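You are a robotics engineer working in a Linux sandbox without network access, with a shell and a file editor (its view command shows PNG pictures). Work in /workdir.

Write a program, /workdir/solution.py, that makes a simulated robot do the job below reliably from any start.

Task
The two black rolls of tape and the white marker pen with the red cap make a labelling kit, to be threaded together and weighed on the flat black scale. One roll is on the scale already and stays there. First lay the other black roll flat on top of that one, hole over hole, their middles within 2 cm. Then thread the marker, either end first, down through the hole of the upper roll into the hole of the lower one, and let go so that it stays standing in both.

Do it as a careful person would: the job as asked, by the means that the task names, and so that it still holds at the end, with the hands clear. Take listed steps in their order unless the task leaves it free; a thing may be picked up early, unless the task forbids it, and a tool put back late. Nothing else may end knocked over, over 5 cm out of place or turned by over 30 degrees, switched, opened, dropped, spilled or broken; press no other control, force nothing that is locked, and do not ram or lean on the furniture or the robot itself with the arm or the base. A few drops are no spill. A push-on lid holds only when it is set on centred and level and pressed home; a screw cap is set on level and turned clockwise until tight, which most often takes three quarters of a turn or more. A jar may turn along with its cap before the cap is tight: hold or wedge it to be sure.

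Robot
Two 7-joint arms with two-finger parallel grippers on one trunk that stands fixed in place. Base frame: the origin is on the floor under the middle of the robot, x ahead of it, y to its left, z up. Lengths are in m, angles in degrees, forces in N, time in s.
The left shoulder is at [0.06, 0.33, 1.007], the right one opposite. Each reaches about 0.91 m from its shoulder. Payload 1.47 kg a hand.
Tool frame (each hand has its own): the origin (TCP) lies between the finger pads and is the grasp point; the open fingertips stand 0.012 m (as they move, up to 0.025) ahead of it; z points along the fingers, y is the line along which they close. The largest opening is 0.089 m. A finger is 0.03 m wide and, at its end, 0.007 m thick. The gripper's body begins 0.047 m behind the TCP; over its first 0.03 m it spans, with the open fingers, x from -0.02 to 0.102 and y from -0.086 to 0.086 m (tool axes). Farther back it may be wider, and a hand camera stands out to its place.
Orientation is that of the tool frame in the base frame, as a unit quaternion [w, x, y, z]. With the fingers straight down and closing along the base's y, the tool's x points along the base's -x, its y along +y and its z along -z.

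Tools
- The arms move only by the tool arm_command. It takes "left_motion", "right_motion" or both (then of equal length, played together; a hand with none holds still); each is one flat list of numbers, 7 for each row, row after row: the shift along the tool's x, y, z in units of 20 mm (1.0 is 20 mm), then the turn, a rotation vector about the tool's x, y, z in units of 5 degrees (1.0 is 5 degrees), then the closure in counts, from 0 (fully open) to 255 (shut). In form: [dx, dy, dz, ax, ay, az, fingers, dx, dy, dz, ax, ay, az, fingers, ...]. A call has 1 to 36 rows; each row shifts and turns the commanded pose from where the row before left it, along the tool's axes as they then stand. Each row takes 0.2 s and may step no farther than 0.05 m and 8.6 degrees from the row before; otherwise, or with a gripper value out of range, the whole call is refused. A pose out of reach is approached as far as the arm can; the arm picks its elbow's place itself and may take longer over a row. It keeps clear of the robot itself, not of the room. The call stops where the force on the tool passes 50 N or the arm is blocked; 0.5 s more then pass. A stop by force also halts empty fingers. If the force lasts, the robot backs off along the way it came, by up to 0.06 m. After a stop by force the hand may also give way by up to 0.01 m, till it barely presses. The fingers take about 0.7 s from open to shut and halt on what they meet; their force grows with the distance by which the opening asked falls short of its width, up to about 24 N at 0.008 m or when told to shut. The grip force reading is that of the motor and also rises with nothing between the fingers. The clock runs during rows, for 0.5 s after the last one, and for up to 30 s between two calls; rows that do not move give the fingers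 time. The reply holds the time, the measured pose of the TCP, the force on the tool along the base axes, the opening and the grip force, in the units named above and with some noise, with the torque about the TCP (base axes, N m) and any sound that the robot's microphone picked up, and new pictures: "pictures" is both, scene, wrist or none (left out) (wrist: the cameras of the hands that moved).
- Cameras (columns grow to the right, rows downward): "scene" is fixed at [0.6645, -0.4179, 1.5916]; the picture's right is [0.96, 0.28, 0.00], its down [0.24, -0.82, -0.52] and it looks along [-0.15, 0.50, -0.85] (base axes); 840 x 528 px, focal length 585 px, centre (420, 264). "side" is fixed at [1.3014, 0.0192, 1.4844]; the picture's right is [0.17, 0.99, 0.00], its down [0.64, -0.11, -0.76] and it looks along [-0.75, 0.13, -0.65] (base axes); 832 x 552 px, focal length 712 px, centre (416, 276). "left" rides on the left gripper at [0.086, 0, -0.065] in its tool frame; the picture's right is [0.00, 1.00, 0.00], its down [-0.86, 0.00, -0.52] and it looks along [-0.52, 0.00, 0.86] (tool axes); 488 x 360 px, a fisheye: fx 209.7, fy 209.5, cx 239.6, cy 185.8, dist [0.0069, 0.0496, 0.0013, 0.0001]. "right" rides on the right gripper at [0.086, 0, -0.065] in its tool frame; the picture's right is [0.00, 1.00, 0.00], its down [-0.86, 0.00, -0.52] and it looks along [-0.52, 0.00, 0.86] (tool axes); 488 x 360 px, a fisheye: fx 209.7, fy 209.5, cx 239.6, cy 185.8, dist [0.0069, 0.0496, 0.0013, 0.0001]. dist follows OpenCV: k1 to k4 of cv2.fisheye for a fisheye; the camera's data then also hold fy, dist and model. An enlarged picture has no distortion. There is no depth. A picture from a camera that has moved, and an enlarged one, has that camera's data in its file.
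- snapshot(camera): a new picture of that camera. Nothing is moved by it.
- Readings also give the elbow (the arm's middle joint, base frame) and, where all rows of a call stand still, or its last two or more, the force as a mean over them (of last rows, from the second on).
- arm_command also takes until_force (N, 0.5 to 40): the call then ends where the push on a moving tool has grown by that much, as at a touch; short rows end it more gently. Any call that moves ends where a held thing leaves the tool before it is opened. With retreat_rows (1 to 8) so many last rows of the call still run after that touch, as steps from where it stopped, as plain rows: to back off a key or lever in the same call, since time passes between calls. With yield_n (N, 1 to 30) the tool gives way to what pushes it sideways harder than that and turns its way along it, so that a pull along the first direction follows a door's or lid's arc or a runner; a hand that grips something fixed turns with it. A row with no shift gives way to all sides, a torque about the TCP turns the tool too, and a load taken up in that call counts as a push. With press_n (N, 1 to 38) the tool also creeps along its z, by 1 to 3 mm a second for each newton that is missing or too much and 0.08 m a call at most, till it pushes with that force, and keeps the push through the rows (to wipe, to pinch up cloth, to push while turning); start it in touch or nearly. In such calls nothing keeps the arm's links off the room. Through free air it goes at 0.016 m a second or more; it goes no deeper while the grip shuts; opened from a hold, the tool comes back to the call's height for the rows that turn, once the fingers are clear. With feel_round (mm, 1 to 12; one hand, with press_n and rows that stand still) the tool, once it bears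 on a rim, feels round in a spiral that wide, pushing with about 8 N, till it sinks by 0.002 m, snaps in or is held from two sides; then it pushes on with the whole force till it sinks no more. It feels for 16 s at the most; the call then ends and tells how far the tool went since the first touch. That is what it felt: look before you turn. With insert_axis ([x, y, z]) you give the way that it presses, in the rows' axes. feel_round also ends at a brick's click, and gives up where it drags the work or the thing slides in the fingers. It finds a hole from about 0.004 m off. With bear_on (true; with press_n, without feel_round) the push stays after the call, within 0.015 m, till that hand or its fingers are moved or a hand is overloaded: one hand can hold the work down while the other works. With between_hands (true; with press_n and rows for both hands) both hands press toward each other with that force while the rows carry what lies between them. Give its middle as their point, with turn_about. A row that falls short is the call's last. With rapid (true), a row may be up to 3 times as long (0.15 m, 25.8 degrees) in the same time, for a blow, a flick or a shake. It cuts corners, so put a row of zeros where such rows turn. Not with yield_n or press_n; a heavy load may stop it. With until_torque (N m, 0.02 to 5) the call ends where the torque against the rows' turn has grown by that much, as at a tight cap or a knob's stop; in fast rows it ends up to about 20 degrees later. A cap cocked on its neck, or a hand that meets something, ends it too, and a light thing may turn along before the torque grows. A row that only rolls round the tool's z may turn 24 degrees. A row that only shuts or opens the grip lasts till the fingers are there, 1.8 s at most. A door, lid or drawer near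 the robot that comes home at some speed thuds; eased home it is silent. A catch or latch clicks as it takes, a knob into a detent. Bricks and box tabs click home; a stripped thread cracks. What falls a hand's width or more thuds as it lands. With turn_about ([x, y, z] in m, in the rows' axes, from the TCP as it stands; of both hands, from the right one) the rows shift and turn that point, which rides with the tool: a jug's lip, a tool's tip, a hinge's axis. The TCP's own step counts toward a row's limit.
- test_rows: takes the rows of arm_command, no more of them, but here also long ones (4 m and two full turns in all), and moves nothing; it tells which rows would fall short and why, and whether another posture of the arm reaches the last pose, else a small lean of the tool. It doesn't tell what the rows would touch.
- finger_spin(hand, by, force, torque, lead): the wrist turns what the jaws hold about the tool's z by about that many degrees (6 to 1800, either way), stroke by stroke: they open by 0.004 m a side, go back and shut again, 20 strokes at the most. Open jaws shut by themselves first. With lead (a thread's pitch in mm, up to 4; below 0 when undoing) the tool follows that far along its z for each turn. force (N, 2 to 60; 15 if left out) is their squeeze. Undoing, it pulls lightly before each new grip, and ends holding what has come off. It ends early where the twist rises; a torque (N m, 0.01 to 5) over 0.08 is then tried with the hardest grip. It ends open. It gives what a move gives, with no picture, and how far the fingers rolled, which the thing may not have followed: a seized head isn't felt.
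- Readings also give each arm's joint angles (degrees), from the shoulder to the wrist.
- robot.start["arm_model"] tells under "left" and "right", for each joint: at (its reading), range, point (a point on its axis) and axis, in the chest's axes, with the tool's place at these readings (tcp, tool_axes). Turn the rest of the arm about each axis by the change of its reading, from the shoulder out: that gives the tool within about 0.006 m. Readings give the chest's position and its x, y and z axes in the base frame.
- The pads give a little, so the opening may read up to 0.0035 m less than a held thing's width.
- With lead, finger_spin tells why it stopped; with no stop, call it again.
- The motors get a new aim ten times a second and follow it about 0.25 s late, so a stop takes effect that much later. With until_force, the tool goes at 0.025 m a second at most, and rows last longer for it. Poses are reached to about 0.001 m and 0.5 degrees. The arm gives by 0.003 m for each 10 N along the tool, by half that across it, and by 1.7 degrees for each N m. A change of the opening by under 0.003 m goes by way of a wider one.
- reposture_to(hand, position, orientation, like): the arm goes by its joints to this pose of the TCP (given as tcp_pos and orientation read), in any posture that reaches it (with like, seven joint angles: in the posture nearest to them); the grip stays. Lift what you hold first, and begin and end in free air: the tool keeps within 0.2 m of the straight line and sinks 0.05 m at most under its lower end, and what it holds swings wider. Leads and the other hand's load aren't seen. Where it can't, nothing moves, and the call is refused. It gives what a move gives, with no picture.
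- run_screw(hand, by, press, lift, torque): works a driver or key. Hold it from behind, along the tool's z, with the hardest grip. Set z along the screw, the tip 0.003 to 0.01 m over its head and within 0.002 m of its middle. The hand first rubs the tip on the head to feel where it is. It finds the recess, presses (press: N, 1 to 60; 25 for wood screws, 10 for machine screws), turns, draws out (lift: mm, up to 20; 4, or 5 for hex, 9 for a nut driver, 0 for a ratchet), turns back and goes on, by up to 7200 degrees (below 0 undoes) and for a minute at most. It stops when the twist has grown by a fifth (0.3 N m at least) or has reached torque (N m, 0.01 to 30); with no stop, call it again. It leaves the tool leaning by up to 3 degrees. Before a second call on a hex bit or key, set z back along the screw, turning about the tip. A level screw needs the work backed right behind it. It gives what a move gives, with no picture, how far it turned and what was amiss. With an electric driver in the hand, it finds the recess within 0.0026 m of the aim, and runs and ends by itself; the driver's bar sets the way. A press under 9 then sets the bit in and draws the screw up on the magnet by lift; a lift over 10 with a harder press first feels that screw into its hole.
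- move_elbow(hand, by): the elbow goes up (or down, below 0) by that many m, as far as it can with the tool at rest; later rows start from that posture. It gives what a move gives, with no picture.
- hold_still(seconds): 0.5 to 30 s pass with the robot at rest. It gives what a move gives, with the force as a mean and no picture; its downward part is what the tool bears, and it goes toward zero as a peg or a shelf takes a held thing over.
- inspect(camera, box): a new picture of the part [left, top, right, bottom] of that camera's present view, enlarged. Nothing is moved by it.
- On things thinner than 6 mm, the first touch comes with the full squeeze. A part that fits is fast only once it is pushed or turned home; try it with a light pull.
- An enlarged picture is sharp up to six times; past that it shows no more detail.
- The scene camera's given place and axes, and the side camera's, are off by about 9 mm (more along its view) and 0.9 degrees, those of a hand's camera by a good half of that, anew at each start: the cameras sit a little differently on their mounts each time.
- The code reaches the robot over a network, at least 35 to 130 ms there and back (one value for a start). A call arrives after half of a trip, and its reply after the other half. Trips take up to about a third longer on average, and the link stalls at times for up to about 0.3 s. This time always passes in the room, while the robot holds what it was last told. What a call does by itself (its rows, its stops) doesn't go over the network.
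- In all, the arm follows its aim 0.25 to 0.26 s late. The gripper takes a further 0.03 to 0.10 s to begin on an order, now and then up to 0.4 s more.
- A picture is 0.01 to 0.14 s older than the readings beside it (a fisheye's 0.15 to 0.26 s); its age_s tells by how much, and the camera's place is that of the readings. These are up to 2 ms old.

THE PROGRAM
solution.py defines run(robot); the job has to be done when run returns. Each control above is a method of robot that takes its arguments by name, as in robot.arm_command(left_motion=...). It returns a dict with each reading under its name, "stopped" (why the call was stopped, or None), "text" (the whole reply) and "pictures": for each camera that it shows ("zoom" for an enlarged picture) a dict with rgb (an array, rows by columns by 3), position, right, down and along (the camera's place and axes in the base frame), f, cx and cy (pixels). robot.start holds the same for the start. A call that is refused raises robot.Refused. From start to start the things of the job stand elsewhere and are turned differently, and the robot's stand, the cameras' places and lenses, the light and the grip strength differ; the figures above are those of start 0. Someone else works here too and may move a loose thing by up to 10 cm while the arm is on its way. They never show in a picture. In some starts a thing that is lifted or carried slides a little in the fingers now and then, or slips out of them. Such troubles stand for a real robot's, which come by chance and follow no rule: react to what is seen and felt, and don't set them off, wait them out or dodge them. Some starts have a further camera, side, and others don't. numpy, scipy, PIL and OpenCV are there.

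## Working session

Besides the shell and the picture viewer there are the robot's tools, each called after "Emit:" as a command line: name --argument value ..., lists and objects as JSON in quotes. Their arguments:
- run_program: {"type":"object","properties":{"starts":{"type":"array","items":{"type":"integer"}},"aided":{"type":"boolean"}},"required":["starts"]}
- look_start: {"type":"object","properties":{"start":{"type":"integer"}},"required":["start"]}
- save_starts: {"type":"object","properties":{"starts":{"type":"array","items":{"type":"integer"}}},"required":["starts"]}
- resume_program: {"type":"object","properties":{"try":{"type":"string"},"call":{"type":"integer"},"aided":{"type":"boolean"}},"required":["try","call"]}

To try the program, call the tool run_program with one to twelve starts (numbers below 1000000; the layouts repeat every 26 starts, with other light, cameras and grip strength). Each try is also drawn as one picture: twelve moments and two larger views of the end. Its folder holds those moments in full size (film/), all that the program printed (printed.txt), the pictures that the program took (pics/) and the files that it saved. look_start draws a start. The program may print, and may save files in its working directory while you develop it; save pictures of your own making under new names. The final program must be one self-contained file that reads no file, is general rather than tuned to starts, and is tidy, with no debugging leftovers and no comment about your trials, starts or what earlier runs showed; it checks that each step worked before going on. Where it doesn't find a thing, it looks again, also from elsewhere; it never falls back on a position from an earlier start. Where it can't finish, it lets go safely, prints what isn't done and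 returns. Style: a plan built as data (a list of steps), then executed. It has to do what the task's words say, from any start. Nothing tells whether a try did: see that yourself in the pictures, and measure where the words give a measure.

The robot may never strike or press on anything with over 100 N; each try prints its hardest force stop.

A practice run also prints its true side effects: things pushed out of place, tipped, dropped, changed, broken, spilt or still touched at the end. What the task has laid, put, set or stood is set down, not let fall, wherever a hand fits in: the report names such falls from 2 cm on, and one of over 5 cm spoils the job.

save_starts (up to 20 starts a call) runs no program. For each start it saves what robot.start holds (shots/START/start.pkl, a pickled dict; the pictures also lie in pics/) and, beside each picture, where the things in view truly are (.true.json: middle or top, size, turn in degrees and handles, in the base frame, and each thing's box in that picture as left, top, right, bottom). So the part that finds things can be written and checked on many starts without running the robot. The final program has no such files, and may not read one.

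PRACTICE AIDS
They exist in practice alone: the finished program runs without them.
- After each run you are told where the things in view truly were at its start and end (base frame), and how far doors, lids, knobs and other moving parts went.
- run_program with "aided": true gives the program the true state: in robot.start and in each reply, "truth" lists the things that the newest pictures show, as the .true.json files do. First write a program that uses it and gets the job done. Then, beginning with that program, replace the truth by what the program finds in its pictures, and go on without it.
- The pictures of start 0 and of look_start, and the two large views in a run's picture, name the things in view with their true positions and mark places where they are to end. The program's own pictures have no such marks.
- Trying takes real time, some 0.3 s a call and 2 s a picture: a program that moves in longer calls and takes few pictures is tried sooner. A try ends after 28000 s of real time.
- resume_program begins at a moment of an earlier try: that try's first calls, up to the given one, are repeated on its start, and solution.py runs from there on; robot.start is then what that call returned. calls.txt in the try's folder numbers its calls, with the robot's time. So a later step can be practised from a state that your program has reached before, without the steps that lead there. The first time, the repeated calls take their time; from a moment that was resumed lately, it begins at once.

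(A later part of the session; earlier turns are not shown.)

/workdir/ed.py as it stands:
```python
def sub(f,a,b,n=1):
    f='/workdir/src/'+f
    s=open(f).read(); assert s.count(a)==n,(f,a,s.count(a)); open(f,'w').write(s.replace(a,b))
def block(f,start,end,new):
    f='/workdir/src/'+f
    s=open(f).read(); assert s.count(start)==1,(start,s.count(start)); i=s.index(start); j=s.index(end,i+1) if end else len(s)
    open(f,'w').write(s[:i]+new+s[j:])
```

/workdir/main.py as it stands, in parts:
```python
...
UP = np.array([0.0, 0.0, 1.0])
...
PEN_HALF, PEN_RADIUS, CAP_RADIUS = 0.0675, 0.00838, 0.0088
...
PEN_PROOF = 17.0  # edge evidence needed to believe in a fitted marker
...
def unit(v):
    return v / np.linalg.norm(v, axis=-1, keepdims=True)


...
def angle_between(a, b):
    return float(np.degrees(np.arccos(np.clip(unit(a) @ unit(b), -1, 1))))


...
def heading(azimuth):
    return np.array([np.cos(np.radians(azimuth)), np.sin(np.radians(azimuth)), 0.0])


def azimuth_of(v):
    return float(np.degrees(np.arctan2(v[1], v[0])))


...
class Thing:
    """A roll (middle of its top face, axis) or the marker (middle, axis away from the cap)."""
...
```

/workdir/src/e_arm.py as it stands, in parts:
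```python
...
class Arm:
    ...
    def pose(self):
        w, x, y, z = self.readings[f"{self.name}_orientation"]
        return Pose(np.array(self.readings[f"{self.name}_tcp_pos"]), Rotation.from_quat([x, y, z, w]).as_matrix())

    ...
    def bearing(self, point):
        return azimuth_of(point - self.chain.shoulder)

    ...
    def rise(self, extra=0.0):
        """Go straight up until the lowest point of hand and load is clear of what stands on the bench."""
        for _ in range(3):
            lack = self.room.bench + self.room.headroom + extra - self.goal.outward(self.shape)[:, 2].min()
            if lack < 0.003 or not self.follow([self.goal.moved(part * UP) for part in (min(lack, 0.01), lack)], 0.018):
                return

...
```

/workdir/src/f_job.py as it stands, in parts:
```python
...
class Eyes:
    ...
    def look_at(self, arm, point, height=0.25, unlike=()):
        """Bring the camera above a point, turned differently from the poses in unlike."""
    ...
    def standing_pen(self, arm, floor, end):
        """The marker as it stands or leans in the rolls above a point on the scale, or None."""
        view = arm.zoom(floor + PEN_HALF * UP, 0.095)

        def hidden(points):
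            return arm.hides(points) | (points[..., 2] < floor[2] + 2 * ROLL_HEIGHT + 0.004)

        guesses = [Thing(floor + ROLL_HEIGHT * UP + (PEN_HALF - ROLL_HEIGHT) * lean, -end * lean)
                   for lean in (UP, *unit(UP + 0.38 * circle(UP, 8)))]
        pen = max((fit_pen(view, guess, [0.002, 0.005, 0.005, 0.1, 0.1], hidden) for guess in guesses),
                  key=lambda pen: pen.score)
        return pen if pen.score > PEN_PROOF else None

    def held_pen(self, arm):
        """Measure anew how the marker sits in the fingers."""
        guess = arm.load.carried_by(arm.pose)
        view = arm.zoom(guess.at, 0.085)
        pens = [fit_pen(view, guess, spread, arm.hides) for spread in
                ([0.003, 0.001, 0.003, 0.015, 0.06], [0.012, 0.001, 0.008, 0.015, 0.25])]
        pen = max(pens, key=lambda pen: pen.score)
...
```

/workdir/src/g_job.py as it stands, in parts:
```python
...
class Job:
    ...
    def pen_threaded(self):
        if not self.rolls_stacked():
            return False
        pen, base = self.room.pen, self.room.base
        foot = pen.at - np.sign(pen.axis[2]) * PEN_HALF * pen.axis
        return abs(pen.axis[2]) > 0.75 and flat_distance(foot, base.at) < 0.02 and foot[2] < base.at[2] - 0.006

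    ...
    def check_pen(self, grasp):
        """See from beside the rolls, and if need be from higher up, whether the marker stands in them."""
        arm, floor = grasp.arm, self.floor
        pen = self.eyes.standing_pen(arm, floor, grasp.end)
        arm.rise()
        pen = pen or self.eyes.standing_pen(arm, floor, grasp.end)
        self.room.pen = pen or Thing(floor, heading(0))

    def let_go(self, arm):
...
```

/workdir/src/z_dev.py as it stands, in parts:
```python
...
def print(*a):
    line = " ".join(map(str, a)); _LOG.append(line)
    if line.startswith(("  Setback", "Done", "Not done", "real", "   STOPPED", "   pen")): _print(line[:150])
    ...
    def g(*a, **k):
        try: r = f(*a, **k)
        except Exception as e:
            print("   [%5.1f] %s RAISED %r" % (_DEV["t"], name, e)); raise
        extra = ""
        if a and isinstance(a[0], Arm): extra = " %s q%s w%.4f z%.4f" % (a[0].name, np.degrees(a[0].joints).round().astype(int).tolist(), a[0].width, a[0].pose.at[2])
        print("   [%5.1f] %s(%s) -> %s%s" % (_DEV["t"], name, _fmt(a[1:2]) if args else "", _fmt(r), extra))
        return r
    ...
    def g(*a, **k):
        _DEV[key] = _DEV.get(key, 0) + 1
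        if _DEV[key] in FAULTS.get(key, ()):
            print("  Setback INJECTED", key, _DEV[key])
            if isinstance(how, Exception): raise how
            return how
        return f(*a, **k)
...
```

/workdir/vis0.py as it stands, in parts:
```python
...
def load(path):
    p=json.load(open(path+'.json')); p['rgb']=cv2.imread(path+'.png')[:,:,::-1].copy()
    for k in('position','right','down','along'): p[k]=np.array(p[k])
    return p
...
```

View /workdir/tmp/m.png

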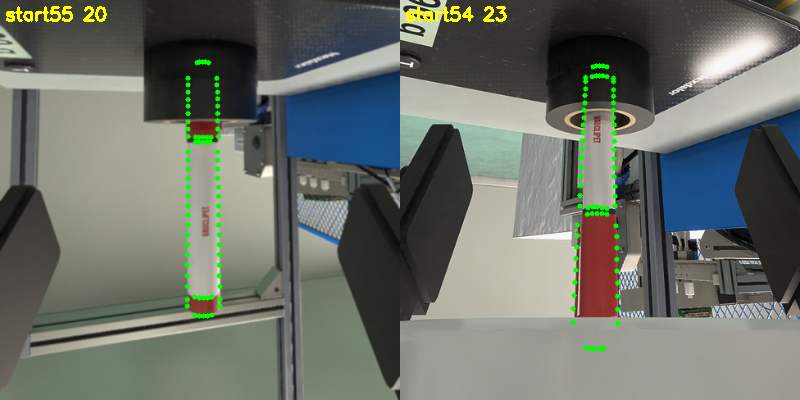

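```bash
cd /workdir && cat src/c_fit.py; cat src/z_dev.py; cat a_pen4.py
```

```text
def fit_roll(view, guess):
    """The roll's pose from the outer edge of its core, or None if no such edge is there."""
    image = cv2.GaussianBlur(view.rgb[..., 0] ** 2.2, None, 1.0)
    frame = np.array(across(guess.axis))
    step = max(1.5 * view.pixel_size(guess.at), 0.0005)

    def posed(values):
        return Thing(guess.at + values[:3], unit(guess.axis + values[3:] @ frame))

    def misses(values, rays):
        roll = posed(values)
        offset = roll.at - view.pose.at
        hits = rays * ((offset @ roll.axis) / (rays @ roll.axis))[:, None]
        radial = np.linalg.norm(hits - offset, axis=1) - CORE_RADIUS
        return np.concatenate([radial / view.pixel_size(roll.at), values[3:] / 0.3])

    def solve(values, rays):
        return least_squares(misses, values, args=(rays,), loss="cauchy", f_scale=0.7,
                             x_scale=[1e-3, 1e-3, 1e-3, 0.05, 0.05])

    def either_side(roll, radii):
        outward = circle(roll.axis, 72)[:, None]
        spokes = roll.at + outward * np.array(radii)[None, :, None]
        return spokes, view.sample(spokes - step * outward, image), view.sample(spokes + step * outward, image)

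    def rim_evidence(fit):
        _, inner, outer = either_side(posed(fit.x), [ROLL_RADIUS])
        return np.tanh(np.abs(np.log((inner + 200) / (outer + 200))) / 0.4).mean() - 0.15 * np.hypot(*fit.x[3:])

    values = np.zeros(5)
    for span in (0.007, 0.004, 0.0015, 0.001):
        spokes, inner, outer = either_side(posed(values), CORE_RADIUS + np.linspace(-span, span, 61))
        clear = inner > 1.5 * outer + 100
        drop = (inner - outer) * clear
        weights = np.maximum(drop - 0.7 * drop.max(axis=1, keepdims=True), 1e-9)
        edge = np.einsum("ij,ijk->ik", weights, spokes) / weights.sum(axis=1, keepdims=True)
        rays = (edge - view.pose.at)[clear.any(axis=1) & view.shows(edge)]
        if len(rays) < 30:
            return None
        fit = solve(values, rays)
        values = fit.x
    # The core looks the same with its axis mirrored about the line of sight; the roll's rim does not.
    roll = posed(values)
    sight = unit(view.pose.at - roll.at)
    mirrored = 2 * (roll.axis @ sight) * sight - roll.axis
    if mirrored @ guess.axis > 0.2:
        fit = max(fit, solve(np.append(values[:3], frame @ mirrored / (mirrored @ guess.axis)), rays), key=rim_evidence)
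    inliers = np.sum(np.abs(fit.fun[:-2]) < 1.0) / 72
    return replace(posed(fit.x), score=inliers) if inliers > 0.55 else None


def pen_edges(view, middles, axes):
    """For many marker poses: points on its outline and colour borders, the way out of the
    coloured part at each, and whether that part is red (or else white)."""
    side = unit(np.cross(axes, view.pose.at - middles))[:, None]
    front, along = np.cross(side, axes[:, None]), axes[:, None]
    arc = np.linspace(-0.5, 0.5, 5)[None, :, None]
    edges = []
    for stations, radius, red in ((np.linspace(-0.06, -0.023, 9), CAP_RADIUS, True),
                                  (np.linspace(-0.014, 0.056, 15), PEN_RADIUS, False),
                                  (np.array([0.062, 0.065]), PEN_RADIUS, True)):
        centres = middles[:, None] + along * stations[None, :, None]
        edges += [(centres + radius * way, way, red) for way in (side, -side)]
    for station, radius, way, red in ((CAP_EDGE, CAP_RADIUS, 1, True), (BAND_EDGE, PEN_RADIUS, -1, False),
                                      (PLUG_EDGE, PEN_RADIUS, -1, True), (PEN_HALF, PEN_RADIUS, 1, True),
                                      (-PEN_HALF, 0.007, -1, True)):
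        face_shows = (abs(station) == PEN_HALF) & (way * np.sum((view.pose.at - middles) * axes, axis=1) > PEN_HALF)
        bulge = np.where(face_shows, -1.0, 1.0)[:, None, None] * front * np.sqrt(1 - arc ** 2)
        edges.append((middles[:, None] + station * along + radius * (side * arc + bulge), way * along, red))
    return (np.hstack([points for points, _, _ in edges]),
            np.hstack([np.broadcast_to(way, points.shape) for points, way, _ in edges]),
            np.hstack([np.full(points.shape[1], red) for points, _, red in edges]))


def fit_pen(view, guess, spread, hidden):
    """The marker's pose near a guess, scored by how well its edges show. Spread: shifts along it,
    sideways and toward the camera, then its turns sideways and toward the camera."""
    side = unit(np.cross(guess.axis, view.pose.at - guess.at))
    frame = np.array([guess.axis, side, np.cross(side, guess.axis)])
    spread, pixel = np.array(spread), view.pixel_size(guess.at)

    def poses(trials):
        return guess.at + trials[:, :3] @ frame, unit(guess.axis + trials[:, 3:] @ frame[1:])

    def rating(step):
        rgb = cv2.GaussianBlur(view.rgb, None, max(0.7, 0.6 * step / pixel))
        cues = np.dstack([np.clip(redness(rgb) / 0.45, 0, 1), 2 * lightness(rgb)])

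        def rate(trials):
            points, outward, red = pen_edges(view, *poses(trials))
            change = np.tanh(view.sample(points - step * outward, cues) - view.sample(points + step * outward, cues))
            white = np.maximum(change[..., 1], -0.7 * change[..., 1])  # in shade it is darker than a pale wall
            evidence = np.where(red, change[..., 0], white) * (view.shows(points) & ~hidden(points))
            return evidence.sum(axis=1) - 0.15 * np.sum((trials / spread) ** 2, axis=1)

        return rate

    def misses(values, found, normals, used):
        points = pen_edges(view, *poses(values[None]))[0][0]
        return np.concatenate([np.sum((view.project(points) - found) * normals, axis=1)[used], 0.3 * values / spread])

    values, _ = climb(rating(0.002), spread, 5, 1000)
    light = cv2.GaussianBlur(view.rgb ** 2.2, None, 0.8)
    for span in (0.002, 0.0012, 0.0008):
        points, outward = (part[0][:, None] for part in pen_edges(view, *poses(values[None]))[:2])
        lines = points + outward * np.linspace(-1, 1, 41)[None, :, None] * max(span, 1.5 * pixel)
        inner, outer = (view.sample(lines + way * 1.2 * pixel * outward, light) for way in (-1, 1))
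        change = np.linalg.norm(inner - outer, axis=-1)
        weights = np.maximum(change - 0.7 * change.max(axis=1, keepdims=True), 1e-9)
        found = view.project(np.einsum("ij,ijk->ik", weights, lines) / weights.sum(axis=1, keepdims=True))
        normals = unit(view.project(lines[:, -1]) - view.project(lines[:, 0]))
        used = ((change.max(axis=1) > 0.12 * np.linalg.norm(inner + outer, axis=-1).mean(axis=1))
                & (np.abs(change.argmax(axis=1) - 20) < 20) & (view.shows(points) & ~hidden(points))[:, 0])
        values = least_squares(misses, values, args=(found, normals, used), loss="cauchy", f_scale=0.5,
                               x_scale=spread).x
    score = rating(max(0.0006, 1.5 * pixel))(values[None])[0]
    return Thing(*(part[0] for part in poses(values[None])), float(score))


def solve_mount(pictures, cores):
    """A hand camera's mounting error from several sights of one core (in each camera's axes).
    Also gives the core's place and the largest disagreement between the sights."""
    cameras = [View(picture).pose for picture in pictures]

    def errors(values):
        return np.array([(camera.inward(values[6:]) - values[:3]) @ turn(values[3:6]) - core
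                         for camera, core in zip(cameras, cores)])

    def misses(values):
        error, sight = errors(values), unit(np.array(cores))
        depth = np.sum(error * sight, axis=1, keepdims=True) * sight
        return np.concatenate([((error - depth) / 0.0002 + depth / 0.0006).ravel(),
                               values[:3] / 0.004, values[3:6] / 0.009])

    first = np.concatenate([np.zeros(6), cameras[0].outward(cores[0])])
    values = least_squares(misses, first, x_scale=1e-3).x
    return values[:6], values[6:], float(np.linalg.norm(errors(values), axis=1).max())



# ---- DEV ----
import pickle as _pk, time as _tm, sys as _sys, traceback as _tb
_DEV = {"truth": None, "t": 0, "views": [], "n": 0, "moves": []}
_LOG = []
_print = print
def print(*a):
    line = " ".join(map(str, a)); _LOG.append(line)
    if line.startswith(("  Setback", "Done", "Not done", "real", "   STOPPED", "   pen")): _print(line[:150])
def _fmt(v):
    if isinstance(v, Thing): return "T(%s ax%s s%.2f)" % (np.round(v.at, 4).tolist(), np.round(v.axis, 3).tolist(), v.score)
    if isinstance(v, Pose): return "P(%s az%.0f tilt%.0f)" % (np.round(v.at, 3).tolist(), azimuth_of(np.cross(UP, v.axes[:, 1])), np.degrees(np.arcsin(v.axes[2, 0])))
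    if isinstance(v, Grasp): return "G(%s az%.0f t%d o%.3f h%.4f e%d off%.3f relay=%s)" % (v.arm.name, v.azimuth, v.tilt, v.opening, v.height, v.end, v.offset, v.relay)
    if isinstance(v, Arm): return v.name
    if isinstance(v, np.ndarray): return str(np.round(v, 4).tolist()) if v.size < 10 else "arr"
    if isinstance(v, (list, tuple)): return "[" + ",".join(map(_fmt, v[:4])) + "]"
    if isinstance(v, (float, int, str, bool, np.bool_, type(None))): return "%.4f" % v if isinstance(v, float) else str(v)
    return ""
def _trace(owner, name, args=False):
    f = getattr(owner, name) if owner else globals()[name]
    def g(*a, **k):
        try: r = f(*a, **k)
        except Exception as e:
            print("   [%5.1f] %s RAISED %r" % (_DEV["t"], name, e)); raise
        extra = ""
        if a and isinstance(a[0], Arm): extra = " %s q%s w%.4f z%.4f" % (a[0].name, np.degrees(a[0].joints).round().astype(int).tolist(), a[0].width, a[0].pose.at[2])
        print("   [%5.1f] %s(%s) -> %s%s" % (_DEV["t"], name, _fmt(a[1:2]) if args else "", _fmt(r), extra))
        return r
    if owner: setattr(owner, name, g)
    else: globals()[name] = g
for _n in ("travel", "lower", "can_follow"): _trace(Arm, _n, _n == "travel")
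for _n in ("roll_near", "base_near", "standing_pen", "study", "held_roll", "held_pen", "calibrate"): _trace(Eyes, _n)
for _n in ("best_grasp", "second_look", "carry_along", "aim_pen"): _trace(Job, _n)
_trace(None, "solve_mount")
_cp = Job.check_pen
def _check_pen(self, *a):
    _cp(self, *a); print("   pen", _fmt(self.room.pen), "lean %.0f" % np.degrees(np.arccos(abs(self.room.pen.axis[2]))))
Job.check_pen = _check_pen
_add = Room.add
def _add2(self, view, doubt=0.0, wanted=None):
    _add(self, view, doubt, wanted)
    _DEV["views"].append(("add", dict(view.picture), view.pose.at, view.pose.axes, doubt, wanted, self.seeds, self.bench))
Room.add = _add2
_fp = fit_pen
def fit_pen(view, guess, spread, hidden):
    r = _fp(view, guess, spread, hidden)
    _DEV["views"].append(("pen", view.picture, view.pose.at, view.pose.axes, (guess.at, guess.axis), spread, (r.at, r.axis, r.score), _DEV.get("last"), _DEV["t"], _DEV["truth"]))
    return r
_fr = fit_roll
def fit_roll(view, guess):
    r = _fr(view, guess)
    if r and not any(e[1] is view.picture for e in _DEV["views"][-3:]): _DEV["views"].append(("roll", view.picture, view.pose.at, view.pose.axes, (guess.at, guess.axis), None, (r.at, r.axis, r.score), _DEV.get("last"), _DEV["t"], _DEV["truth"]))
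    return r
FAULTS = dict()
def _fault(owner, name, key, how):
    f = getattr(owner, name)
    def g(*a, **k):
        _DEV[key] = _DEV.get(key, 0) + 1
        if _DEV[key] in FAULTS.get(key, ()):
            print("  Setback INJECTED", key, _DEV[key])
            if isinstance(how, Exception): raise how
            return how
        return f(*a, **k)
    setattr(owner, name, g)
_fault(Eyes, "calibrate", "cal", Lost("fault"))
_fault(Eyes, "base_near", "base", None)
_fault(Eyes, "standing_pen", "stand", None)
_fault(Eyes, "held_pen", "hpen", Setback("fault"))
_fault(Eyes, "held_roll", "hroll", Setback("fault"))
_fault(Job, "free_spots", "spots", NoWay("fault"))
_fault(Job, "rolls_stacked", "stacked", False)
_sr, _tv = Arm.straight_routes, Arm.travel
def _travel(self, *a):
    _DEV["tv"] = _DEV.get("tv", 0) + 1
    _DEV["noroute"] = _DEV["tv"] in FAULTS.get("route", ()) or (self.load is not None and "loaded" in FAULTS)
    return _tv(self, *a)
Arm.travel = _travel
Arm.straight_routes = lambda self, *a: iter(()) if _DEV.get("noroute") else _sr(self, *a)
_cs = Job.check_stack
def _check_stack(self, arm):
    _cs(self, arm); _DEV["cs"] = _DEV.get("cs", 0) + 1
    if _DEV["cs"] in FAULTS.get("stack", ()): print("  Setback INJECTED stack"); self.roll_measured = False
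Job.check_stack = _check_stack
CASES = {}
def _fall(self, arm, pose):
    arm.slide(arm.goal.moved(0.02 * UP), pose, step=0.015); arm.drop_load(); arm.grip(MAX_OPENING); print("  Setback INJECTED fall"); raise Slipped(arm.pose.at)
_br = Job.bring_roll
def _bring_roll(self, g):
    az = _br(self, g); d = FAULTS.pop("droproll", None)
    if d: _fall(self, g.arm, roll_level(g.arm.load, g, self.room.base.at + [*d, 0.03], az))
    return az
Job.bring_roll = _bring_roll
_bp = Job.bring_pen
def _bring_pen(self, g):
    d = FAULTS.pop("droppen", None)
    if d:
        a = g.arm; a.rise(0.02); C = [holding(a.load, self.room.base.at + [d[0], d[1], 0.05], g.end * heading(z), aim(z, g.tilt)) for z in (d[2], d[2] + 180)]
        P = C[a.postures([[p] for p in C])[1][:, 0].argmin()]; a.travel(P.moved(0.06 * UP), P); _fall(self, a, P)
    return _bp(self, g)
Job.bring_pen = _bring_pen
_fv = Eyes.fixed_views
Eyes.fixed_views = lambda self: [] if "blind" in FAULTS and self.room.base is None else _fv(self)
class _Spy:
    def __init__(s, r): s.r = r; s.start = r.start; s.Refused = r.Refused
    def __getattr__(s, n):
        f = getattr(s.r, n)
        def g(**k):
            try: r = f(**k)
            except s.Refused as e:
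                if n == "reposture_to": _DEV["moves"].append((k, _DEV.get("last"), False))
                print("   REFUSED", n, e); raise
            if n == "reposture_to": _DEV["moves"].append((k, _DEV.get("last"), True))
            _DEV["n"] += 1
            if "t" in r: _DEV["t"] = r["t"]; _DEV["last"] = {k: v for k, v in r.items() if k not in ("pictures", "truth", "text")}
            if r.get("stopped") and "changed by as much" not in r["stopped"]: print("   STOPPED call", _DEV["n"], r["stopped"])
            odd = [l[:200] for l in r.get("text", "").split("\n") if any(w in l.lower() for w in ("sound", "leant", "heard", "micro", "thud")) and "truth" not in l]
            if odd: print("   NOTE", n, odd, [k for k in r if not k.startswith(("left", "right"))])
            if n == "test_rows" and "short" in r["text"]: print("   test:", r["text"][:160])
            if r.get("truth") and n == "inspect":
                T = [(t["name"][:3], t["centre"], t["tilt"], t["yaw"]) for t in r["truth"] if t["name"] in ("insulating tape", "marker pen")]
                if T != _DEV["truth"]: print("      truth", T)
                _DEV["truth"] = T
            return r
        return g
_run = run
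def run(robot):
    t0 = _tm.time(); FAULTS.update(CASES.get(tuple(robot.start["left_tcp_pos"]), {}))
    if "noside" in FAULTS: robot.start["pictures"].pop("side")
    if "blind" in FAULTS:
        for p in robot.start["pictures"].values(): p["rgb"] = p["rgb"] * 0
    try: _run(_Spy(robot))
    finally:
        _pk.dump(_DEV["views"], open("views.pkl", "wb")); print("real %.0f s, cpu %.0f s, calls %d" % (_tm.time() - t0, _tm.process_time(), _DEV["n"]))
        _pk.dump((robot.start["arm_model"], _DEV["moves"]), open("moves.pkl", "wb")); open("log.txt", "w").write("\n".join(_LOG) + "\n")
from a_pen import *
from multiprocessing import Pool
src=open('main.py').read()
def mk(W):
    ns={'__name__':'main'}; exec(src.replace('change[..., 0], change[..., 1])','change[..., 0], np.maximum(change[..., 1], -%f * change[..., 1]))'%W if W else 'change[..., 0], change[..., 1])'),ns); return ns['fit_pen']
F=[mk(0),mk(0.7)]
def job(run):
    out=[]
    for run,t,v,T,g,hid,arm in cases([run]):
        if arm.width>0.03: continue
        E=[err(v,max((f(v,g,sp,hid) for sp in ([0.003, 0.001, 0.003, 0.015, 0.06], [0.012, 0.001, 0.008, 0.015, 0.25])),key=lambda p:p.score),T) for f in F]
        out.append((run,int(t),'up' if abs(T.axis[2])>.5 else '  ',E,err(v,g,T)))
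    return out
with Pool(2) as p: R=sum(p.map(job,sorted(glob.glob('runs/0[01][89]_*')+glob.glob('runs/01[01]_*'))),[])
for r in R:
    if np.abs(np.array(r[3])[:,:5]).max()>3 or np.abs(r[4][:5]).max()>4: print(*r[:3],r[3][0],r[3][1],'guess',r[4][:5])
print(len(R),np.sqrt(np.mean(np.square([r[3] for r in R]),axis=0)).round(1))
```

```bash
cd /workdir && cat > a_stand.py <<'E'
import sys,pickle,glob,re
exec(open('main.py').read())
for f in sorted(glob.glob('runs/01[2-5]_*/views.pkl')):
    V=[e for e in pickle.load(open(f,'rb')) if e[0]=='pen' and list(e[5])==[0.002, 0.005, 0.005, 0.1, 0.1]]
    for i in range(0,len(V),9):
        es=V[i:i+9]; g=es[0][4]; floor=g[0]-PEN_HALF*UP
        e=max(es,key=lambda e:e[6][2]); at,ax,s=e[6]; cam=e[2]
        up=np.sign(ax[2])*ax; foot=at-PEN_HALF*up
        n=heading(azimuth_of(floor-cam)); side=np.cross(UP,n)
        rays=at+np.outer([-PEN_HALF,PEN_HALF],up)-cam
        ends=cam+rays*((floor-cam)@n/(rays@n))[:,None]
        d=foot-floor; d2=ends[0]-floor
        print(f[5:16],i//9,'score %.0f lean %.0f'%(s,angle_between(up,UP)),'foot depth/side/z mm',np.round([d@n*1e3,d@side*1e3,d[2]*1e3]),'-> side/z',np.round([d2@side*1e3,d2[2]*1e3]),'len %.0f'%(1e3*np.linalg.norm(ends[1]-ends[0])),'cam range %.0f up %.0f'%((floor-cam)@n*1e3,(cam-floor)[2]*1e3))
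E
python3 a_stand.py
```

```text
012_start28 0 score 24 lean 1 foot depth/side/z mm [-3.  0.  1.] -> side/z [ 0. -1.] len 136 cam range 201 up 177
012_start34 0 score 30 lean 1 foot depth/side/z mm [-1. -0. -0.] -> side/z [-0. -1.] len 135 cam range 192 up 175
012_start49 0 score 37 lean 1 foot depth/side/z mm [-0.  1.  1.] -> side/z [1. 1.] len 134 cam range 194 up 178
013_start12 0 score 35 lean 2 foot depth/side/z mm [-3. -0. -2.] -> side/z [-0. -3.] len 135 cam range 194 up 65
013_start14 0 score 18 lean 7 foot depth/side/z mm [9. 9. 1.] -> side/z [8. 4.] len 133 cam range 194 up 55
013_start19 0 score 24 lean 5 foot depth/side/z mm [8. 1. 2.] -> side/z [1. 4.] len 134 cam range 195 up 55
013_start25 0 score 38 lean 1 foot depth/side/z mm [-0.  1.  0.] -> side/z [ 1. -0.] len 136 cam range 189 up 68
013_start5/ 0 score 32 lean 3 foot depth/side/z mm [-5. -0.  0.] -> side/z [-0. -2.] len 136 cam range 198 up 71
014_start14 0 score 34 lean 1 foot depth/side/z mm [-4. -1.  1.] -> side/z [-1. -1.] len 137 cam range 200 up 71
014_start21 0 score 40 lean 2 foot depth/side/z mm [-4. -1.  0.] -> side/z [-1. -2.] len 137 cam range 198 up 78
015_start52 0 score 26 lean 0 foot depth/side/z mm [-0.  1.  2.] -> side/z [1. 2.] len 135 cam range 196 up 85
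015_start53 0 score 34 lean 2 foot depth/side/z mm [-1.  0.  1.] -> side/z [0. 1.] len 134 cam range 198 up 64
015_start54 0 score 23 lean 15 foot depth/side/z mm [3. 1. 9.] -> side/z [ 1. 10.] len 134 cam range 208 up 108
015_start55 0 score 20 lean 13 foot depth/side/z mm [22.  2.  3.] -> side/z [2. 8.] len 131 cam range 190 up 47
015_start56 0 score 33 lean 2 foot depth/side/z mm [-3. -0.  0.] -> side/z [-0. -1.] len 135 cam range 194 up 69
015_start57 0 score 35 lean 2 foot depth/side/z mm [-4. -0.  1.] -> side/z [-0. -1.] len 137 cam range 200 up 83
015_start58 0 score 23 lean 0 foot depth/side/z mm [2. 0. 1.] -> side/z [0. 1.] len 134 cam range 211 up 69
015_start59 0 score 24 lean 5 foot depth/side/z mm [ 8. -1.  1.] -> side/z [-1.  4.] len 133 cam range 202 up 68
015_start60 0 score 27 lean 3 foot depth/side/z mm [-7.  0.  1.] -> side/z [ 0. -2.] len 137 cam range 203 up 81
015_start61 0 score 24 lean 3 foot depth/side/z mm [7. 0. 0.] -> side/z [0. 2.] len 133 cam range 186 up 42
015_start62 0 score 40 lean 2 foot depth/side/z mm [-5.  1.  0.] -> side/z [ 1. -2.] len 138 cam range 189 up 81
015_start63 0 score 38 lean 4 foot depth/side/z mm [5. 0. 1.] -> side/z [0. 4.] len 132 cam range 186 up 128
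```

```bash
cd /workdir && python3 - <<'E'
from ed import *
sub('src/f_job.py','''                  key=lambda pen: pen.score)
        return pen if pen.score > PEN_PROOF else None
''','''                  key=lambda pen: pen.score)
        if pen.score < PEN_PROOF:
            return None
        # One picture tells little of the range, so that is taken from the holes.
        ahead = heading(azimuth_of(floor - view.pose.at))
        rays = pen.at + np.outer([-PEN_HALF, PEN_HALF], pen.axis) - view.pose.at
        ends = view.pose.at + rays * ((floor - view.pose.at) @ ahead / (rays @ ahead))[:, None]
        return Thing(ends.mean(axis=0), unit(ends[1] - ends[0]), pen.score)
''')
sub('src/g_job.py','''        """See from beside the rolls, and if need be from higher up, whether the marker stands in them."""
        arm, floor = grasp.arm, self.floor
        pen = self.eyes.standing_pen(arm, floor, grasp.end)
        arm.rise()
        pen = pen or self.eyes.standing_pen(arm, floor, grasp.end)
        self.room.pen = pen or Thing(floor, heading(0))
''','''        """See from beside the rolls, and if need be from elsewhere, whether the marker stands in them."""
        arm, floor = grasp.arm, self.floor

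        def stands():
            self.room.pen = self.eyes.standing_pen(arm, floor, grasp.end) or Thing(floor, heading(0))
            return self.pen_threaded()

        seen = stands()
        arm.rise()
        if not (seen or stands()):
            self.eyes.look_at(arm, floor - 0.1 * heading(arm.bearing(floor)), unlike=[arm.pose])
            if not stands():
                self.room.pen = Thing(floor, heading(0))
''')
E
cat src/e_arm.py; cat src/d_room.py; cat build.sh
```

```text
# ---------------------------------------------------------------------------- arms

class Chain:
    """Kinematics of one arm, for many postures at a time."""

    def __init__(self, start, hand):
        model = start["arm_model"][hand]
        chest = Pose(np.array(start["chest position"]), np.array(start["chest axes"]).T)
        self.rest = np.radians(model["at"])
        self.low, self.high = np.radians(model["range"]).T
        self.pivots = chest.outward(np.array(model["point"]))
        self.hinges = unit(np.array(model["axis"]) @ chest.axes.T)
        self.tool = Pose(chest.outward(np.array(model["tcp"])), chest.axes @ np.array(model["tool_axes"]).T)
        self.shoulder = self.pivots[0]

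    def forward(self, joints):
        """Tool places and axes, and each joint's pivot and hinge."""
        rotation, shift = np.tile(np.eye(3), (len(joints), 1, 1)), np.zeros((len(joints), 3))
        pivots, hinges = [], []
        for pivot, hinge, angle in zip(self.pivots, self.hinges, (joints - self.rest).T):
            pivots.append(rotation @ pivot + shift)
            hinges.append(rotation @ hinge)
            skew, angle = np.cross(np.eye(3), hinge), angle[:, None, None]
            rotation = rotation @ (np.eye(3) + np.sin(angle) * skew + (1 - np.cos(angle)) * (skew @ skew))
            shift = pivots[-1] - rotation @ pivot
        return rotation @ self.tool.at + shift, rotation @ self.tool.axes, np.stack(pivots, 1), np.stack(hinges, 1)

    def poses(self, joints):
        return [Pose(at, axes) for at, axes in zip(*self.forward(joints)[:2])]

    def inverse(self, at, axes, joints, rounds):
        """Joints for the given tool poses, from the given joints on, and what they miss by."""
        for _ in range(rounds):
            now_at, now_axes, pivots, hinges = self.forward(joints)
            error = np.hstack([at - now_at, 0.15 * np.cross(now_axes, axes, axis=1).sum(axis=2)])
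            slopes = np.concatenate([np.cross(hinges, now_at[:, None] - pivots), 0.3 * hinges], axis=2)
            normal = slopes.transpose(0, 2, 1) @ slopes + 3e-4 * np.eye(6)
            change = (slopes @ np.linalg.solve(normal, error[..., None]))[..., 0]
            change *= np.minimum(1, 0.4 / (np.abs(change).max(axis=1, keepdims=True) + 1e-9))
            joints = np.clip(joints + change, self.low + 0.1, self.high - 0.1)
        return joints, np.linalg.norm(at - now_at, axis=1) + 0.2 * np.linalg.norm(axes - now_axes, axis=(1, 2))

    def strain(self, joints, room):
        """A cost for postures near a limit, stretched out, folded up, or with elbow or wrist badly placed."""
        pivots = self.forward(joints)[2]
        elbow, wrist = pivots[:, 3], pivots[:, 4]
        margins = np.degrees(np.minimum(joints - self.low, self.high - joints))
        shortfalls = [np.maximum(0, 1 - margins / 35).sum(axis=1) * 2,
                      (np.linalg.norm(wrist - self.shoulder, axis=1) - 0.6) / 0.035,
                      (self.shoulder[2] + 0.06 - elbow[:, 2]) / 0.1,
                      (0.14 - elbow[:, 1] * np.sign(self.shoulder[1])) / 0.06,
                      (room.bench + 0.15 - wrist[:, 2]) / 0.035,
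                      (room.beyond_end(wrist) + 0.06) / 0.015,
                      (room.beyond_end((wrist + elbow) / 2 + [0.06, 0, 0]) + 0.06) / 0.015,
                      (np.abs(np.degrees(joints[:, 0])) - 85) / 35,
                      0.8 - np.abs(np.degrees(joints[:, 5])) / 25,
                      (40 - np.degrees(joints[:, 3])) / 15,
                      (np.degrees(joints[:, 3]) - 133) / 5]
        return np.sum(np.maximum(0, shortfalls) ** 2, axis=0)

    @staticmethod
    def raised(joints):
        """A posture with the same wrist, the upper arm upright and the forearm ahead, a little inward.
        There the shoulder can twist on the spot and the wrist has room to turn."""
        twist, inward = (joints[0] - joints[2]) / 2, np.radians(9)
        return np.array([inward + twist, 0.0, inward - twist, np.radians(115), *joints[4:]])

    def postures(self, courses, now, room, tries=14):
        """For each course (a list of poses), first postures and their costs, best first.
        The cost is infinite where the arm cannot follow the course from that posture."""
        random = np.random.default_rng(1)
        seeds = np.radians([0, 30, 0, 95, 0, 30, 0] + random.normal(size=(tries, 7)) * [25, 15, 30, 15, 70, 40, 90])
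        seeds[0] = now
        joints, worst, first = np.tile(seeds, (len(courses), 1)), 0.0, None
        for poses in zip(*courses):
            at = np.repeat([pose.at for pose in poses], tries, axis=0)
            axes = np.repeat([pose.axes for pose in poses], tries, axis=0)
            joints, miss = self.inverse(at, axes, joints, 40 if first is None else 14)
            first = joints if first is None else first
            worst = np.maximum(worst, np.where(miss < 0.001, self.strain(joints, room), np.inf))
        costs = (worst + 0.07 * np.abs(first - now).sum(axis=1)).reshape(-1, tries)
        order = np.argsort(costs, axis=1)
        return (np.take_along_axis(first.reshape(-1, tries, 7), order[..., None], axis=1),
                np.take_along_axis(costs, order, axis=1))


class Arm:
    """One arm with its gripper and camera."""

    def __init__(self, robot, name, room):
        self.robot, self.name, self.room = robot, name, room
        self.chain = Chain(robot.start, name)
        self.readings = robot.start
        self.goal = self.pose
        self.opening = MAX_OPENING
        self.lens = robot.start["pictures"][name]
        self.camera_axes = self.pose.axes.T @ View(self.lens).pose.axes
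        self.mount, self.calibrated = np.zeros(6), False
        self.load, self.load_shape, self.load_width = None, np.zeros((0, 3)), 0.0
        self.settled, self.parked = True, False

    @property
    def pose(self):
        w, x, y, z = self.readings[f"{self.name}_orientation"]
        return Pose(np.array(self.readings[f"{self.name}_tcp_pos"]), Rotation.from_quat([x, y, z, w]).as_matrix())

    @property
    def joints(self):
        return np.radians(self.readings[f"{self.name}_joint angles"])

    @property
    def width(self):
        return self.readings[f"{self.name}_grip_width"]

    @property
    def shape(self):
        return np.vstack([hand_points(max(self.width, 0.0)), self.load_shape])

    def bearing(self, point):
        return azimuth_of(point - self.chain.shoulder)

    def postures(self, courses, tries=14):
        return self.chain.postures(courses, self.joints, self.room, tries)

    def take_in(self, reply):
        """Keep a move's readings and notice a load that is gone."""
        self.readings, self.settled, self.parked = reply, False, False
        distance, angle = self.pose.gap(self.goal)
        short = distance > 0.006 or angle > 3
        if reply["stopped"] or short:
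            self.goal = self.pose
        if self.load is not None and self.width < 0.5 * self.load_width:
            self.drop_load()
            raise Slipped(self.pose.at)
        return reply["stopped"] or ("the arm fell short" if short else None)

    def carry(self, thing, outline):
        """Note where the held thing and the points of its outline are now."""
        self.load, self.load_shape = thing.seen_from(self.pose), self.pose.inward(outline)
        return thing

    def drop_load(self):
        self.load, self.load_shape = None, np.zeros((0, 3))

    def rows(self, poses, step, turn_step):
        """Rows that lead from the commanded pose through the poses, and the pose after each."""
        closure = float(np.clip(255 * (1 - self.opening / MAX_OPENING), 0, 255))
        rows, reached = [], [self.goal]
        for pose in poses:
            origin = reached[-1]
            distance, angle = origin.gap(pose)
            count = max(1, int(np.ceil(max(distance / step, angle / turn_step))))
            for part in np.arange(1, count + 1) / count:
                before, after = reached[-1], origin.towards(pose, part)
                spin = Rotation.from_matrix(before.axes.T @ after.axes).as_rotvec(degrees=True)
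                rows.append([*(before.inward(after.at) / 0.02).tolist(), *(spin / 5).tolist(), closure])
                reached.append(after)
        return rows, reached[1:]

    def can_follow(self, poses):
        rows, _ = self.rows(poses, 1.0, 45.0)
        reply = self.robot.test_rows(**{f"{self.name}_motion": sum(rows, [])})
        return "fall short" not in reply["text"]

    def follow(self, poses, step=0.025, **guards):
        """Move on straight lines through the poses; gives the reason if it stopped early."""
        rows, reached = self.rows(poses, step, 6.0)
        for first in range(0, len(rows), 36):
            self.goal = reached[first:first + 36][-1]
            motion = {f"{self.name}_motion": sum(rows[first:first + 36], [])}
            stopped = self.take_in(self.robot.arm_command(**motion, **guards))
            if stopped:
                return stopped
        return None

    def slide(self, *poses, step=0.025):
        stopped = self.follow(poses, step)
        if stopped:
            raise Setback(f"the {self.name} arm did not get there ({stopped})")

    def line_up(self, pose):
        """Go to a pose and take out the error that is left."""
        self.slide(pose, step=0.015)
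        self.rest()
        distance, angle = self.pose.gap(pose)
        if distance > 0.001 or angle > 0.7:
            self.goal = self.pose.towards(pose, 0.3)
            self.slide(pose)

    def lower(self, depth, step=0.002):
        """Go straight down by up to depth; tells whether something was touched."""
        return bool(self.follow([self.goal.moved(-depth * UP)], step, until_force=2.0))

    def rise(self, extra=0.0):
        """Go straight up until the lowest point of hand and load is clear of what stands on the bench."""
        for _ in range(3):
            lack = self.room.bench + self.room.headroom + extra - self.goal.outward(self.shape)[:, 2].min()
            if lack < 0.003 or not self.follow([self.goal.moved(part * UP) for part in (min(lack, 0.01), lack)], 0.018):
                return

    def rest(self, seconds=0.5):
        if not self.settled or seconds > 0.5:
            self.take_in(self.robot.hold_still(seconds=seconds))
            self.settled = True

    def grip(self, *openings):
        for self.opening in openings:
            self.follow([self.goal])

    def safe(self, stops):
        """Whether a series of postures keeps its height, stays off the frame and is near straight between stops."""
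        ways = [self.chain.poses(np.linspace(a, b, 11)) for a, b in zip(stops, stops[1:])]
        shape, room = self.shape, self.room
        points = np.array([pose.outward(shape) for way in ways for pose in way])
        places = np.array([[pose.at for pose in way] for way in ways])
        stray = places - np.linspace(places[:, 0], places[:, -1], 11, axis=1)
        floor = min(points[[0, -1], :, 2].min(), room.bench + room.headroom + 0.01) - 0.012
        wall = max(room.beyond_end(points[[0, -1]]).max(), 0.0) + 0.005
        return (points[..., 2].min() > floor and room.beyond_end(points).max() < wall
                and stray[..., 2].min() > -0.035 and np.linalg.norm(stray, axis=-1).max() < 0.07
                and np.all(stops[1:-1, 3] < FOLDED_ELBOW))

    def straight_routes(self, start, joints):
        """Series of postures from one to another along a near straight line."""
        first, last = self.chain.forward(np.array([start, joints]))[0]
        for legs, arch, detour in ((1, 0, 0), (2, 0.01, 0), (3, 0.02, 0), (4, 0.04, 0), (5, 0.04, 0.1)):
            parts = np.linspace(0, 1, legs + 1)[:, None]
            stops = start + parts * (joints - start)
            line = first + parts * (last - first) + np.sin(np.pi * parts) * [-detour, detour, arch]
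            stops[1:-1] = self.chain.inverse(line, self.chain.forward(stops)[1], stops, 15)[0][1:-1]
            if detour or self.load is None or self.over_bench(stops):
                yield stops

    def over_bench(self, stops):
        ahead = self.chain.forward(np.vstack([np.linspace(a, b, 6) for a, b in zip(stops, stops[1:])]))[0][:, 0]
        return ahead.min() > min(ahead[0], ahead[-1], self.room.front + EDGE_MARGIN) - 0.025

    def raised_routes(self, start, joints):
        """A series of postures from one to another by way of the raised arm."""
        corners = [start, self.chain.raised(start), self.chain.raised(joints), joints]
        yield np.vstack([start] + [np.linspace(a, b, 2 + int(np.abs(b - a).max() / 0.8))[1:]
                                   for a, b in zip(corners, corners[1:])])

    def travel(self, pose, *onward):
        """Go through free air to a pose, in a posture from which the onward poses can be followed."""
        for _ in range(6):
            if self.joints[3] > FOLDED_ELBOW:
                self.follow([self.goal.moved(0.04 * heading(self.bearing(self.goal.at)))])
            start, options = self.joints, []
            for joints, cost in zip(*(part[0] for part in self.postures([[pose, *onward]], tries=80))):
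                if np.isfinite(cost) and all(np.abs(joints - other).max() > 0.25 for _, _, other in options):
                    options += [(cost, self.straight_routes, joints), (cost + 2, self.raised_routes, joints)]
            options = sorted(options[:32], key=lambda option: option[0])
            routes = chain.from_iterable(way(start, joints) for _, way, joints in options)
            for stops in islice(filter(self.safe, routes), 24):
                if self.pass_through(stops[1:], pose):
                    return
                if not np.allclose(start, self.joints, atol=0.02):
                    break
            else:
                if not options or self.goal.at[2] > self.room.bench + 0.24:
                    break
                self.follow([self.goal.moved(0.06 * UP)])
        raise NoWay(f"the {self.name} arm found no way")

    def pass_through(self, stops, last):
        for joints, pose in zip(stops, self.chain.poses(stops)[:-1] + [last]):
            x, y, z, w = Rotation.from_matrix(pose.axes).as_quat().tolist()
            try:
                reply = self.robot.reposture_to(hand=self.name, position=pose.at.tolist(), orientation=[w, x, y, z],
                                                like=np.degrees(joints).tolist())
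            except self.robot.Refused:
                return False
            self.goal = pose
            stopped = self.take_in(reply)
            if stopped:
                raise Setback(f"the {self.name} arm was stopped on its way ({stopped})")
        return True

    def park(self):
        """Draw the hand back in front of its shoulder, clear of the bench and the other arm."""
        if not self.parked:
            self.rise(0.02)
            self.travel(Pose(self.chain.shoulder + [0.3, 0.2 if self.name == "left" else 0.0, 0.03], aim(0, 0)))
            self.parked = True

    def hides(self, points):
        """Which points the fingers or the gripper's body may hide from the hand's camera."""
        local, camera = self.pose.inward(points), CAMERA_AT + self.camera_axes @ self.mount[:3]

        def crossing(x):
            return camera + (local - camera) * ((camera[0] - x) / np.maximum(camera[0] - local[..., :1], 1e-3))

        hidden = crossing(0.024)[..., 2] < -0.046
        for x in (FINGER_HALF, -FINGER_HALF):
            aside, ahead = np.abs(crossing(x)[..., 1]) - self.width / 2, crossing(x)[..., 2]
            hidden |= (local[..., 0] < x) & (aside > 0.001) & (aside < 0.02) & (ahead < fingertip(self.width))
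        return hidden

    def snapshot(self):
        self.rest()
        return View(self.robot.snapshot(camera=self.name)["pictures"][self.name], self.mount)

    def zoom(self, point, radius):
        """An enlarged picture of what lies within radius of the point."""
        self.rest()
        right, down, along = (self.pose.axes @ self.camera_axes).T
        view = View(dict(self.lens, position=self.pose.outward(CAMERA_AT), right=right, down=down, along=along),
                    self.mount)
        rim = view.project(point + radius * circle(unit(point - view.pose.at), 12))
        size = np.array(view.rgb.shape[1::-1])
        low, high = np.clip(rim.min(axis=0), 0, size - 30), np.clip(rim.max(axis=0), 30, size)
        reply = self.robot.inspect(camera=self.name, box=[*low.tolist(), *high.tolist()])
        return View(reply["pictures"]["zoom"], self.mount)


# ---------------------------------------------------------------------------- free space

def fingertip(opening):
    """How far the fingertips stand ahead of the TCP; they swing forward as they close."""
    return np.sqrt(0.055 ** 2 - (opening / 2 - 0.009) ** 2) - 0.0296


def hand_points(opening):
    """Points on the hand's surface in the tool frame."""
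    tip, half = fingertip(opening), opening / 2
    finger = [(x, half + out, tip - back) for x in (-FINGER_HALF, 0, FINGER_HALF)
              for out, back in ((0, 0), (0.007, 0), (0.007, 0.01), (0.014, 0.014), (0.015, 0.028),
                                (0.018, 0.043))]
    links = [(x, y, z) for x in (-0.009, 0.009)
             for y, z in ((half + 0.035, tip - 0.058), (0.065 + half / 2, -0.05 - half * 0.4))]
    body = [(x * depth, y, z) for x in (-1, 1) for y in (0.01, 0.053)
            for depth, z in ((0.024, -0.047), (0.032, -0.1), (0.04, -0.15))]
    wrist = [(x * 0.045, 0.035, z) for x in (-1, 1) for z in (-0.2, -0.26)]
    fittings = [(-0.056, 0.018, -0.08), (-0.056, 0.018, -0.125), (0.098, 0.013, -0.058),
                (0.11, 0.013, -0.08), (0.076, 0.013, -0.072)]
    points = np.array(finger + links + body + wrist + fittings)
    return np.vstack([points, points * [1, -1, 1]])


def roll_points(roll):
    rim = roll.at + ROLL_RADIUS * circle(roll.axis, 16)
    return np.vstack([rim, rim - ROLL_HEIGHT * roll.axis])


def pen_hull(pen):
    rim = pen.at + (CAP_RADIUS + 0.001) * circle(pen.axis, 6)
    return np.vstack([rim + station * pen.axis for station in np.linspace(-PEN_HALF, PEN_HALF, 5)])


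def bare_bench(view, seeds):
    """Mask of the plain surface that spreads from the seeds, across the painted line too."""
    rgb = cv2.GaussianBlur(view.rgb, None, 1.2)
    light = lightness(rgb)
    tint = np.log(rgb + 12) - light[..., None]
    slope = np.hypot(*np.gradient(light)) + np.hypot(*np.gradient(tint[..., 0] - tint[..., 2]))
    columns, rows = view.project(seeds[view.shows(seeds)]).astype(int).T
    plain = slope[rows, columns] < 0.012
    if plain.sum() < 8:
        return np.zeros(light.shape, np.uint8)
    rows, columns = rows[plain], columns[plain]
    shade = light - np.quantile(light[rows, columns], 0.6)
    hue = np.linalg.norm(tint - np.median(tint[rows, columns], axis=0), axis=-1)
    grey = (slope < 0.022) & (hue < 0.09) & (shade > -0.6) & (shade < 0.3)
    yellow = (tint[..., :2].min(axis=-1) - tint[..., 2] > 0.35) & (shade > -0.3) & (redness(rgb) < 0.25)
    mask = grey.astype(np.uint8) | cv2.dilate(yellow.astype(np.uint8), np.ones((9, 9), np.uint8))
    mask = cv2.morphologyEx(mask, cv2.MORPH_OPEN, np.ones((5, 5), np.uint8))
    count, labels = cv2.connectedComponents(mask, connectivity=4)
    seeded = np.bincount(labels[rows, columns], minlength=count) >= max(3, 0.08 * len(rows))
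    areas = np.bincount(labels.ravel(), minlength=count) * seeded
    seeded &= areas > 0.2 * areas[1:].max(initial=0)
    seeded[0] = False
    return cv2.morphologyEx(seeded[labels].astype(np.uint8), cv2.MORPH_CLOSE, np.ones((3, 3), np.uint8))


class Room:
    """What is known of the bench. A place counts as free where a camera saw bare bench behind it."""

    def __init__(self):
        self.bench = BENCH_GUESS
        self.headroom = TRAVEL_HEIGHT
        self.base = self.roll = self.pen = None
        self.seeds = np.zeros((0, 2))
        self.sights = []
        self.front, self.right_end = np.inf, np.inf

    def grid(self, height):
        return level_grid(self.bench + height, np.arange(0.3, 1.05, 0.002), np.arange(-0.7, 0.7, 0.002))

    def sow_seeds(self):
        """Mark places that are mostly bare bench: around the things and between them."""
        places = np.array([self.base.at, self.pen.at, self.roll.at])
        between = [a + part * (b - a) for a, b in zip(places, np.roll(places, 1, axis=0))
                   for part in np.linspace(0, 1, 25)]
        around = [place + radius * circle(UP, 24) for place in places[1:] for radius in (0.055, 0.085)]
        seeds = np.vstack([between, *around, self.base.at + (SCALE_RADIUS - 0.015) * circle(UP, 36)])[:, :2]
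        seeds = seeds[np.linalg.norm(seeds - self.base.at[:2], axis=1) > SCALE_RADIUS - 0.02]
        self.seeds = np.vstack([self.seeds, seeds])

    def add(self, view, doubt=0.0, wanted=None):
        """Take in a picture whose camera may be off by doubt; wanted outlines the thing to grasp."""
        mask = bare_bench(view, np.column_stack([self.seeds, np.full(len(self.seeds), self.bench)]))
        if not mask.any():
            return
        places = self.grid(0.0)[::4, ::4]
        bare = places[view.sample(places, mask) > 0]
        if len(bare) > 200:
            self.front = min(self.front, np.quantile(bare[:, 0], 0.005) + doubt)
            self.right_end = min(self.right_end, np.quantile(bare[:, 1], 0.005) + doubt)
        if wanted is not None:
            outline = cv2.convexHull(np.clip(view.project(wanted), -999, 1999).astype(np.int32))
            cv2.fillConvexPoly(mask, outline, 1)
            cv2.polylines(mask, [outline], True, 1, 9 + int(0.006 / view.pixel_size(wanted[0])))
        mask[[0, -1]] = mask[:, [0, -1]] = 0
        depth = cv2.distanceTransform(mask, cv2.DIST_L2, 5) - cv2.distanceTransform(1 - mask, cv2.DIST_L2, 5)
        self.sights.append((view, depth, doubt))

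    def seen_free(self, points):
        """How far each point is from anything but bare bench, in the picture that shows it best."""
        free = np.full(points.shape[:-1], -0.02)
        for view, depth, doubt in self.sights:
            size = np.linalg.norm(points - view.pose.at, axis=-1) / view.picture["f"]
            free = np.maximum(free, np.where(view.shows(points), view.sample(points, depth) * size - doubt, -1))
        return free

    def beyond_end(self, points):
        """How far points stand out past the bench's right end, where its frame rises."""
        if self.base is None:
            return np.minimum(-SHOULDER_ROOM - points[..., 1], points[..., 0] - SHOULDER_ROOM)
        limit = min(self.right_end + 0.04, self.base.at[1] - 0.11)
        front = self.front if np.isfinite(self.front) else self.base.at[0] - 0.25
        return np.minimum(limit - points[..., 1], points[..., 0] - front + 0.03)

    def from_things(self, points, wanted):
        """Distance of points from the rolls and the marker, other than the wanted one."""
        gaps = [np.full(points.shape[:-1], 1.0)]
        for roll in (self.base, self.roll):
            if roll is not None and roll is not wanted:
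                offset = points - roll.at
                gaps.append(np.maximum(np.linalg.norm(offset[..., :2], axis=-1) - ROLL_RADIUS, offset[..., 2]))
        if self.pen is not None and self.pen is not wanted:
            offset = points - self.pen.at
            along = np.clip(offset @ self.pen.axis, -PEN_HALF, PEN_HALF)[..., None]
            gaps.append(np.linalg.norm(offset - along * self.pen.axis, axis=-1) - CAP_RADIUS)
        return np.min(gaps, axis=0)

    def risk(self, poses, shape, wanted=None):
        """For each pose of a shape (points in the tool frame), a cost for what it might touch."""
        points = np.array([pose.outward(shape) for pose in poses])
        height = points[..., 2] - self.bench
        free = self.seen_free(points)
        free[points[..., 0] < self.front] = 1.0
        if self.base is not None:
            over_scale = np.linalg.norm(points[..., :2] - self.base.at[:2], axis=-1) < SCALE_RADIUS
            free[over_scale] = np.maximum(free, height - SCALE_HEIGHT - 0.008)[over_scale]
        odds = np.interp(height, [0.025, 0.04, 0.07, 0.1, 0.15], [1.0, 0.55, 0.4, 0.15, 0.0])
        unknown = odds * np.interp(free, [-0.008, 0.0, 0.005, 0.03], [6.0, 3.0, 0.8, 0.0])
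        known = np.interp(self.from_things(points, wanted), [-0.005, 0.002, 0.015], [12.0, 3.0, 0.0])
        barred = 20.0 * ((height < 0) | (self.beyond_end(points) > 0))
        costs = unknown + known + barred
        return 0.6 * costs.max(axis=1) + 4 * costs.mean(axis=1)

#!/bin/bash
cd /workdir
cat src/[a-g]_*.py > main.py
if [ "$1" = final ]; then cp main.py solution.py; else cat main.py src/z_dev.py > solution.py; fi
python3 -c "import solution" && wc -l main.pyTraceback (most recent call last):
  File "<stdin>", line 2, in <module>
  File "/workdir/ed.py", line 3, in sub
    s=open(f).read(); assert s.count(a)==n,(f,a,s.count(a)); open(f,'w').write(s.replace(a,b))
      ~~~~^^^
FileNotFoundError: [Errno 2] No such file or directory: '/workdir/src/src/f_job.py'
```

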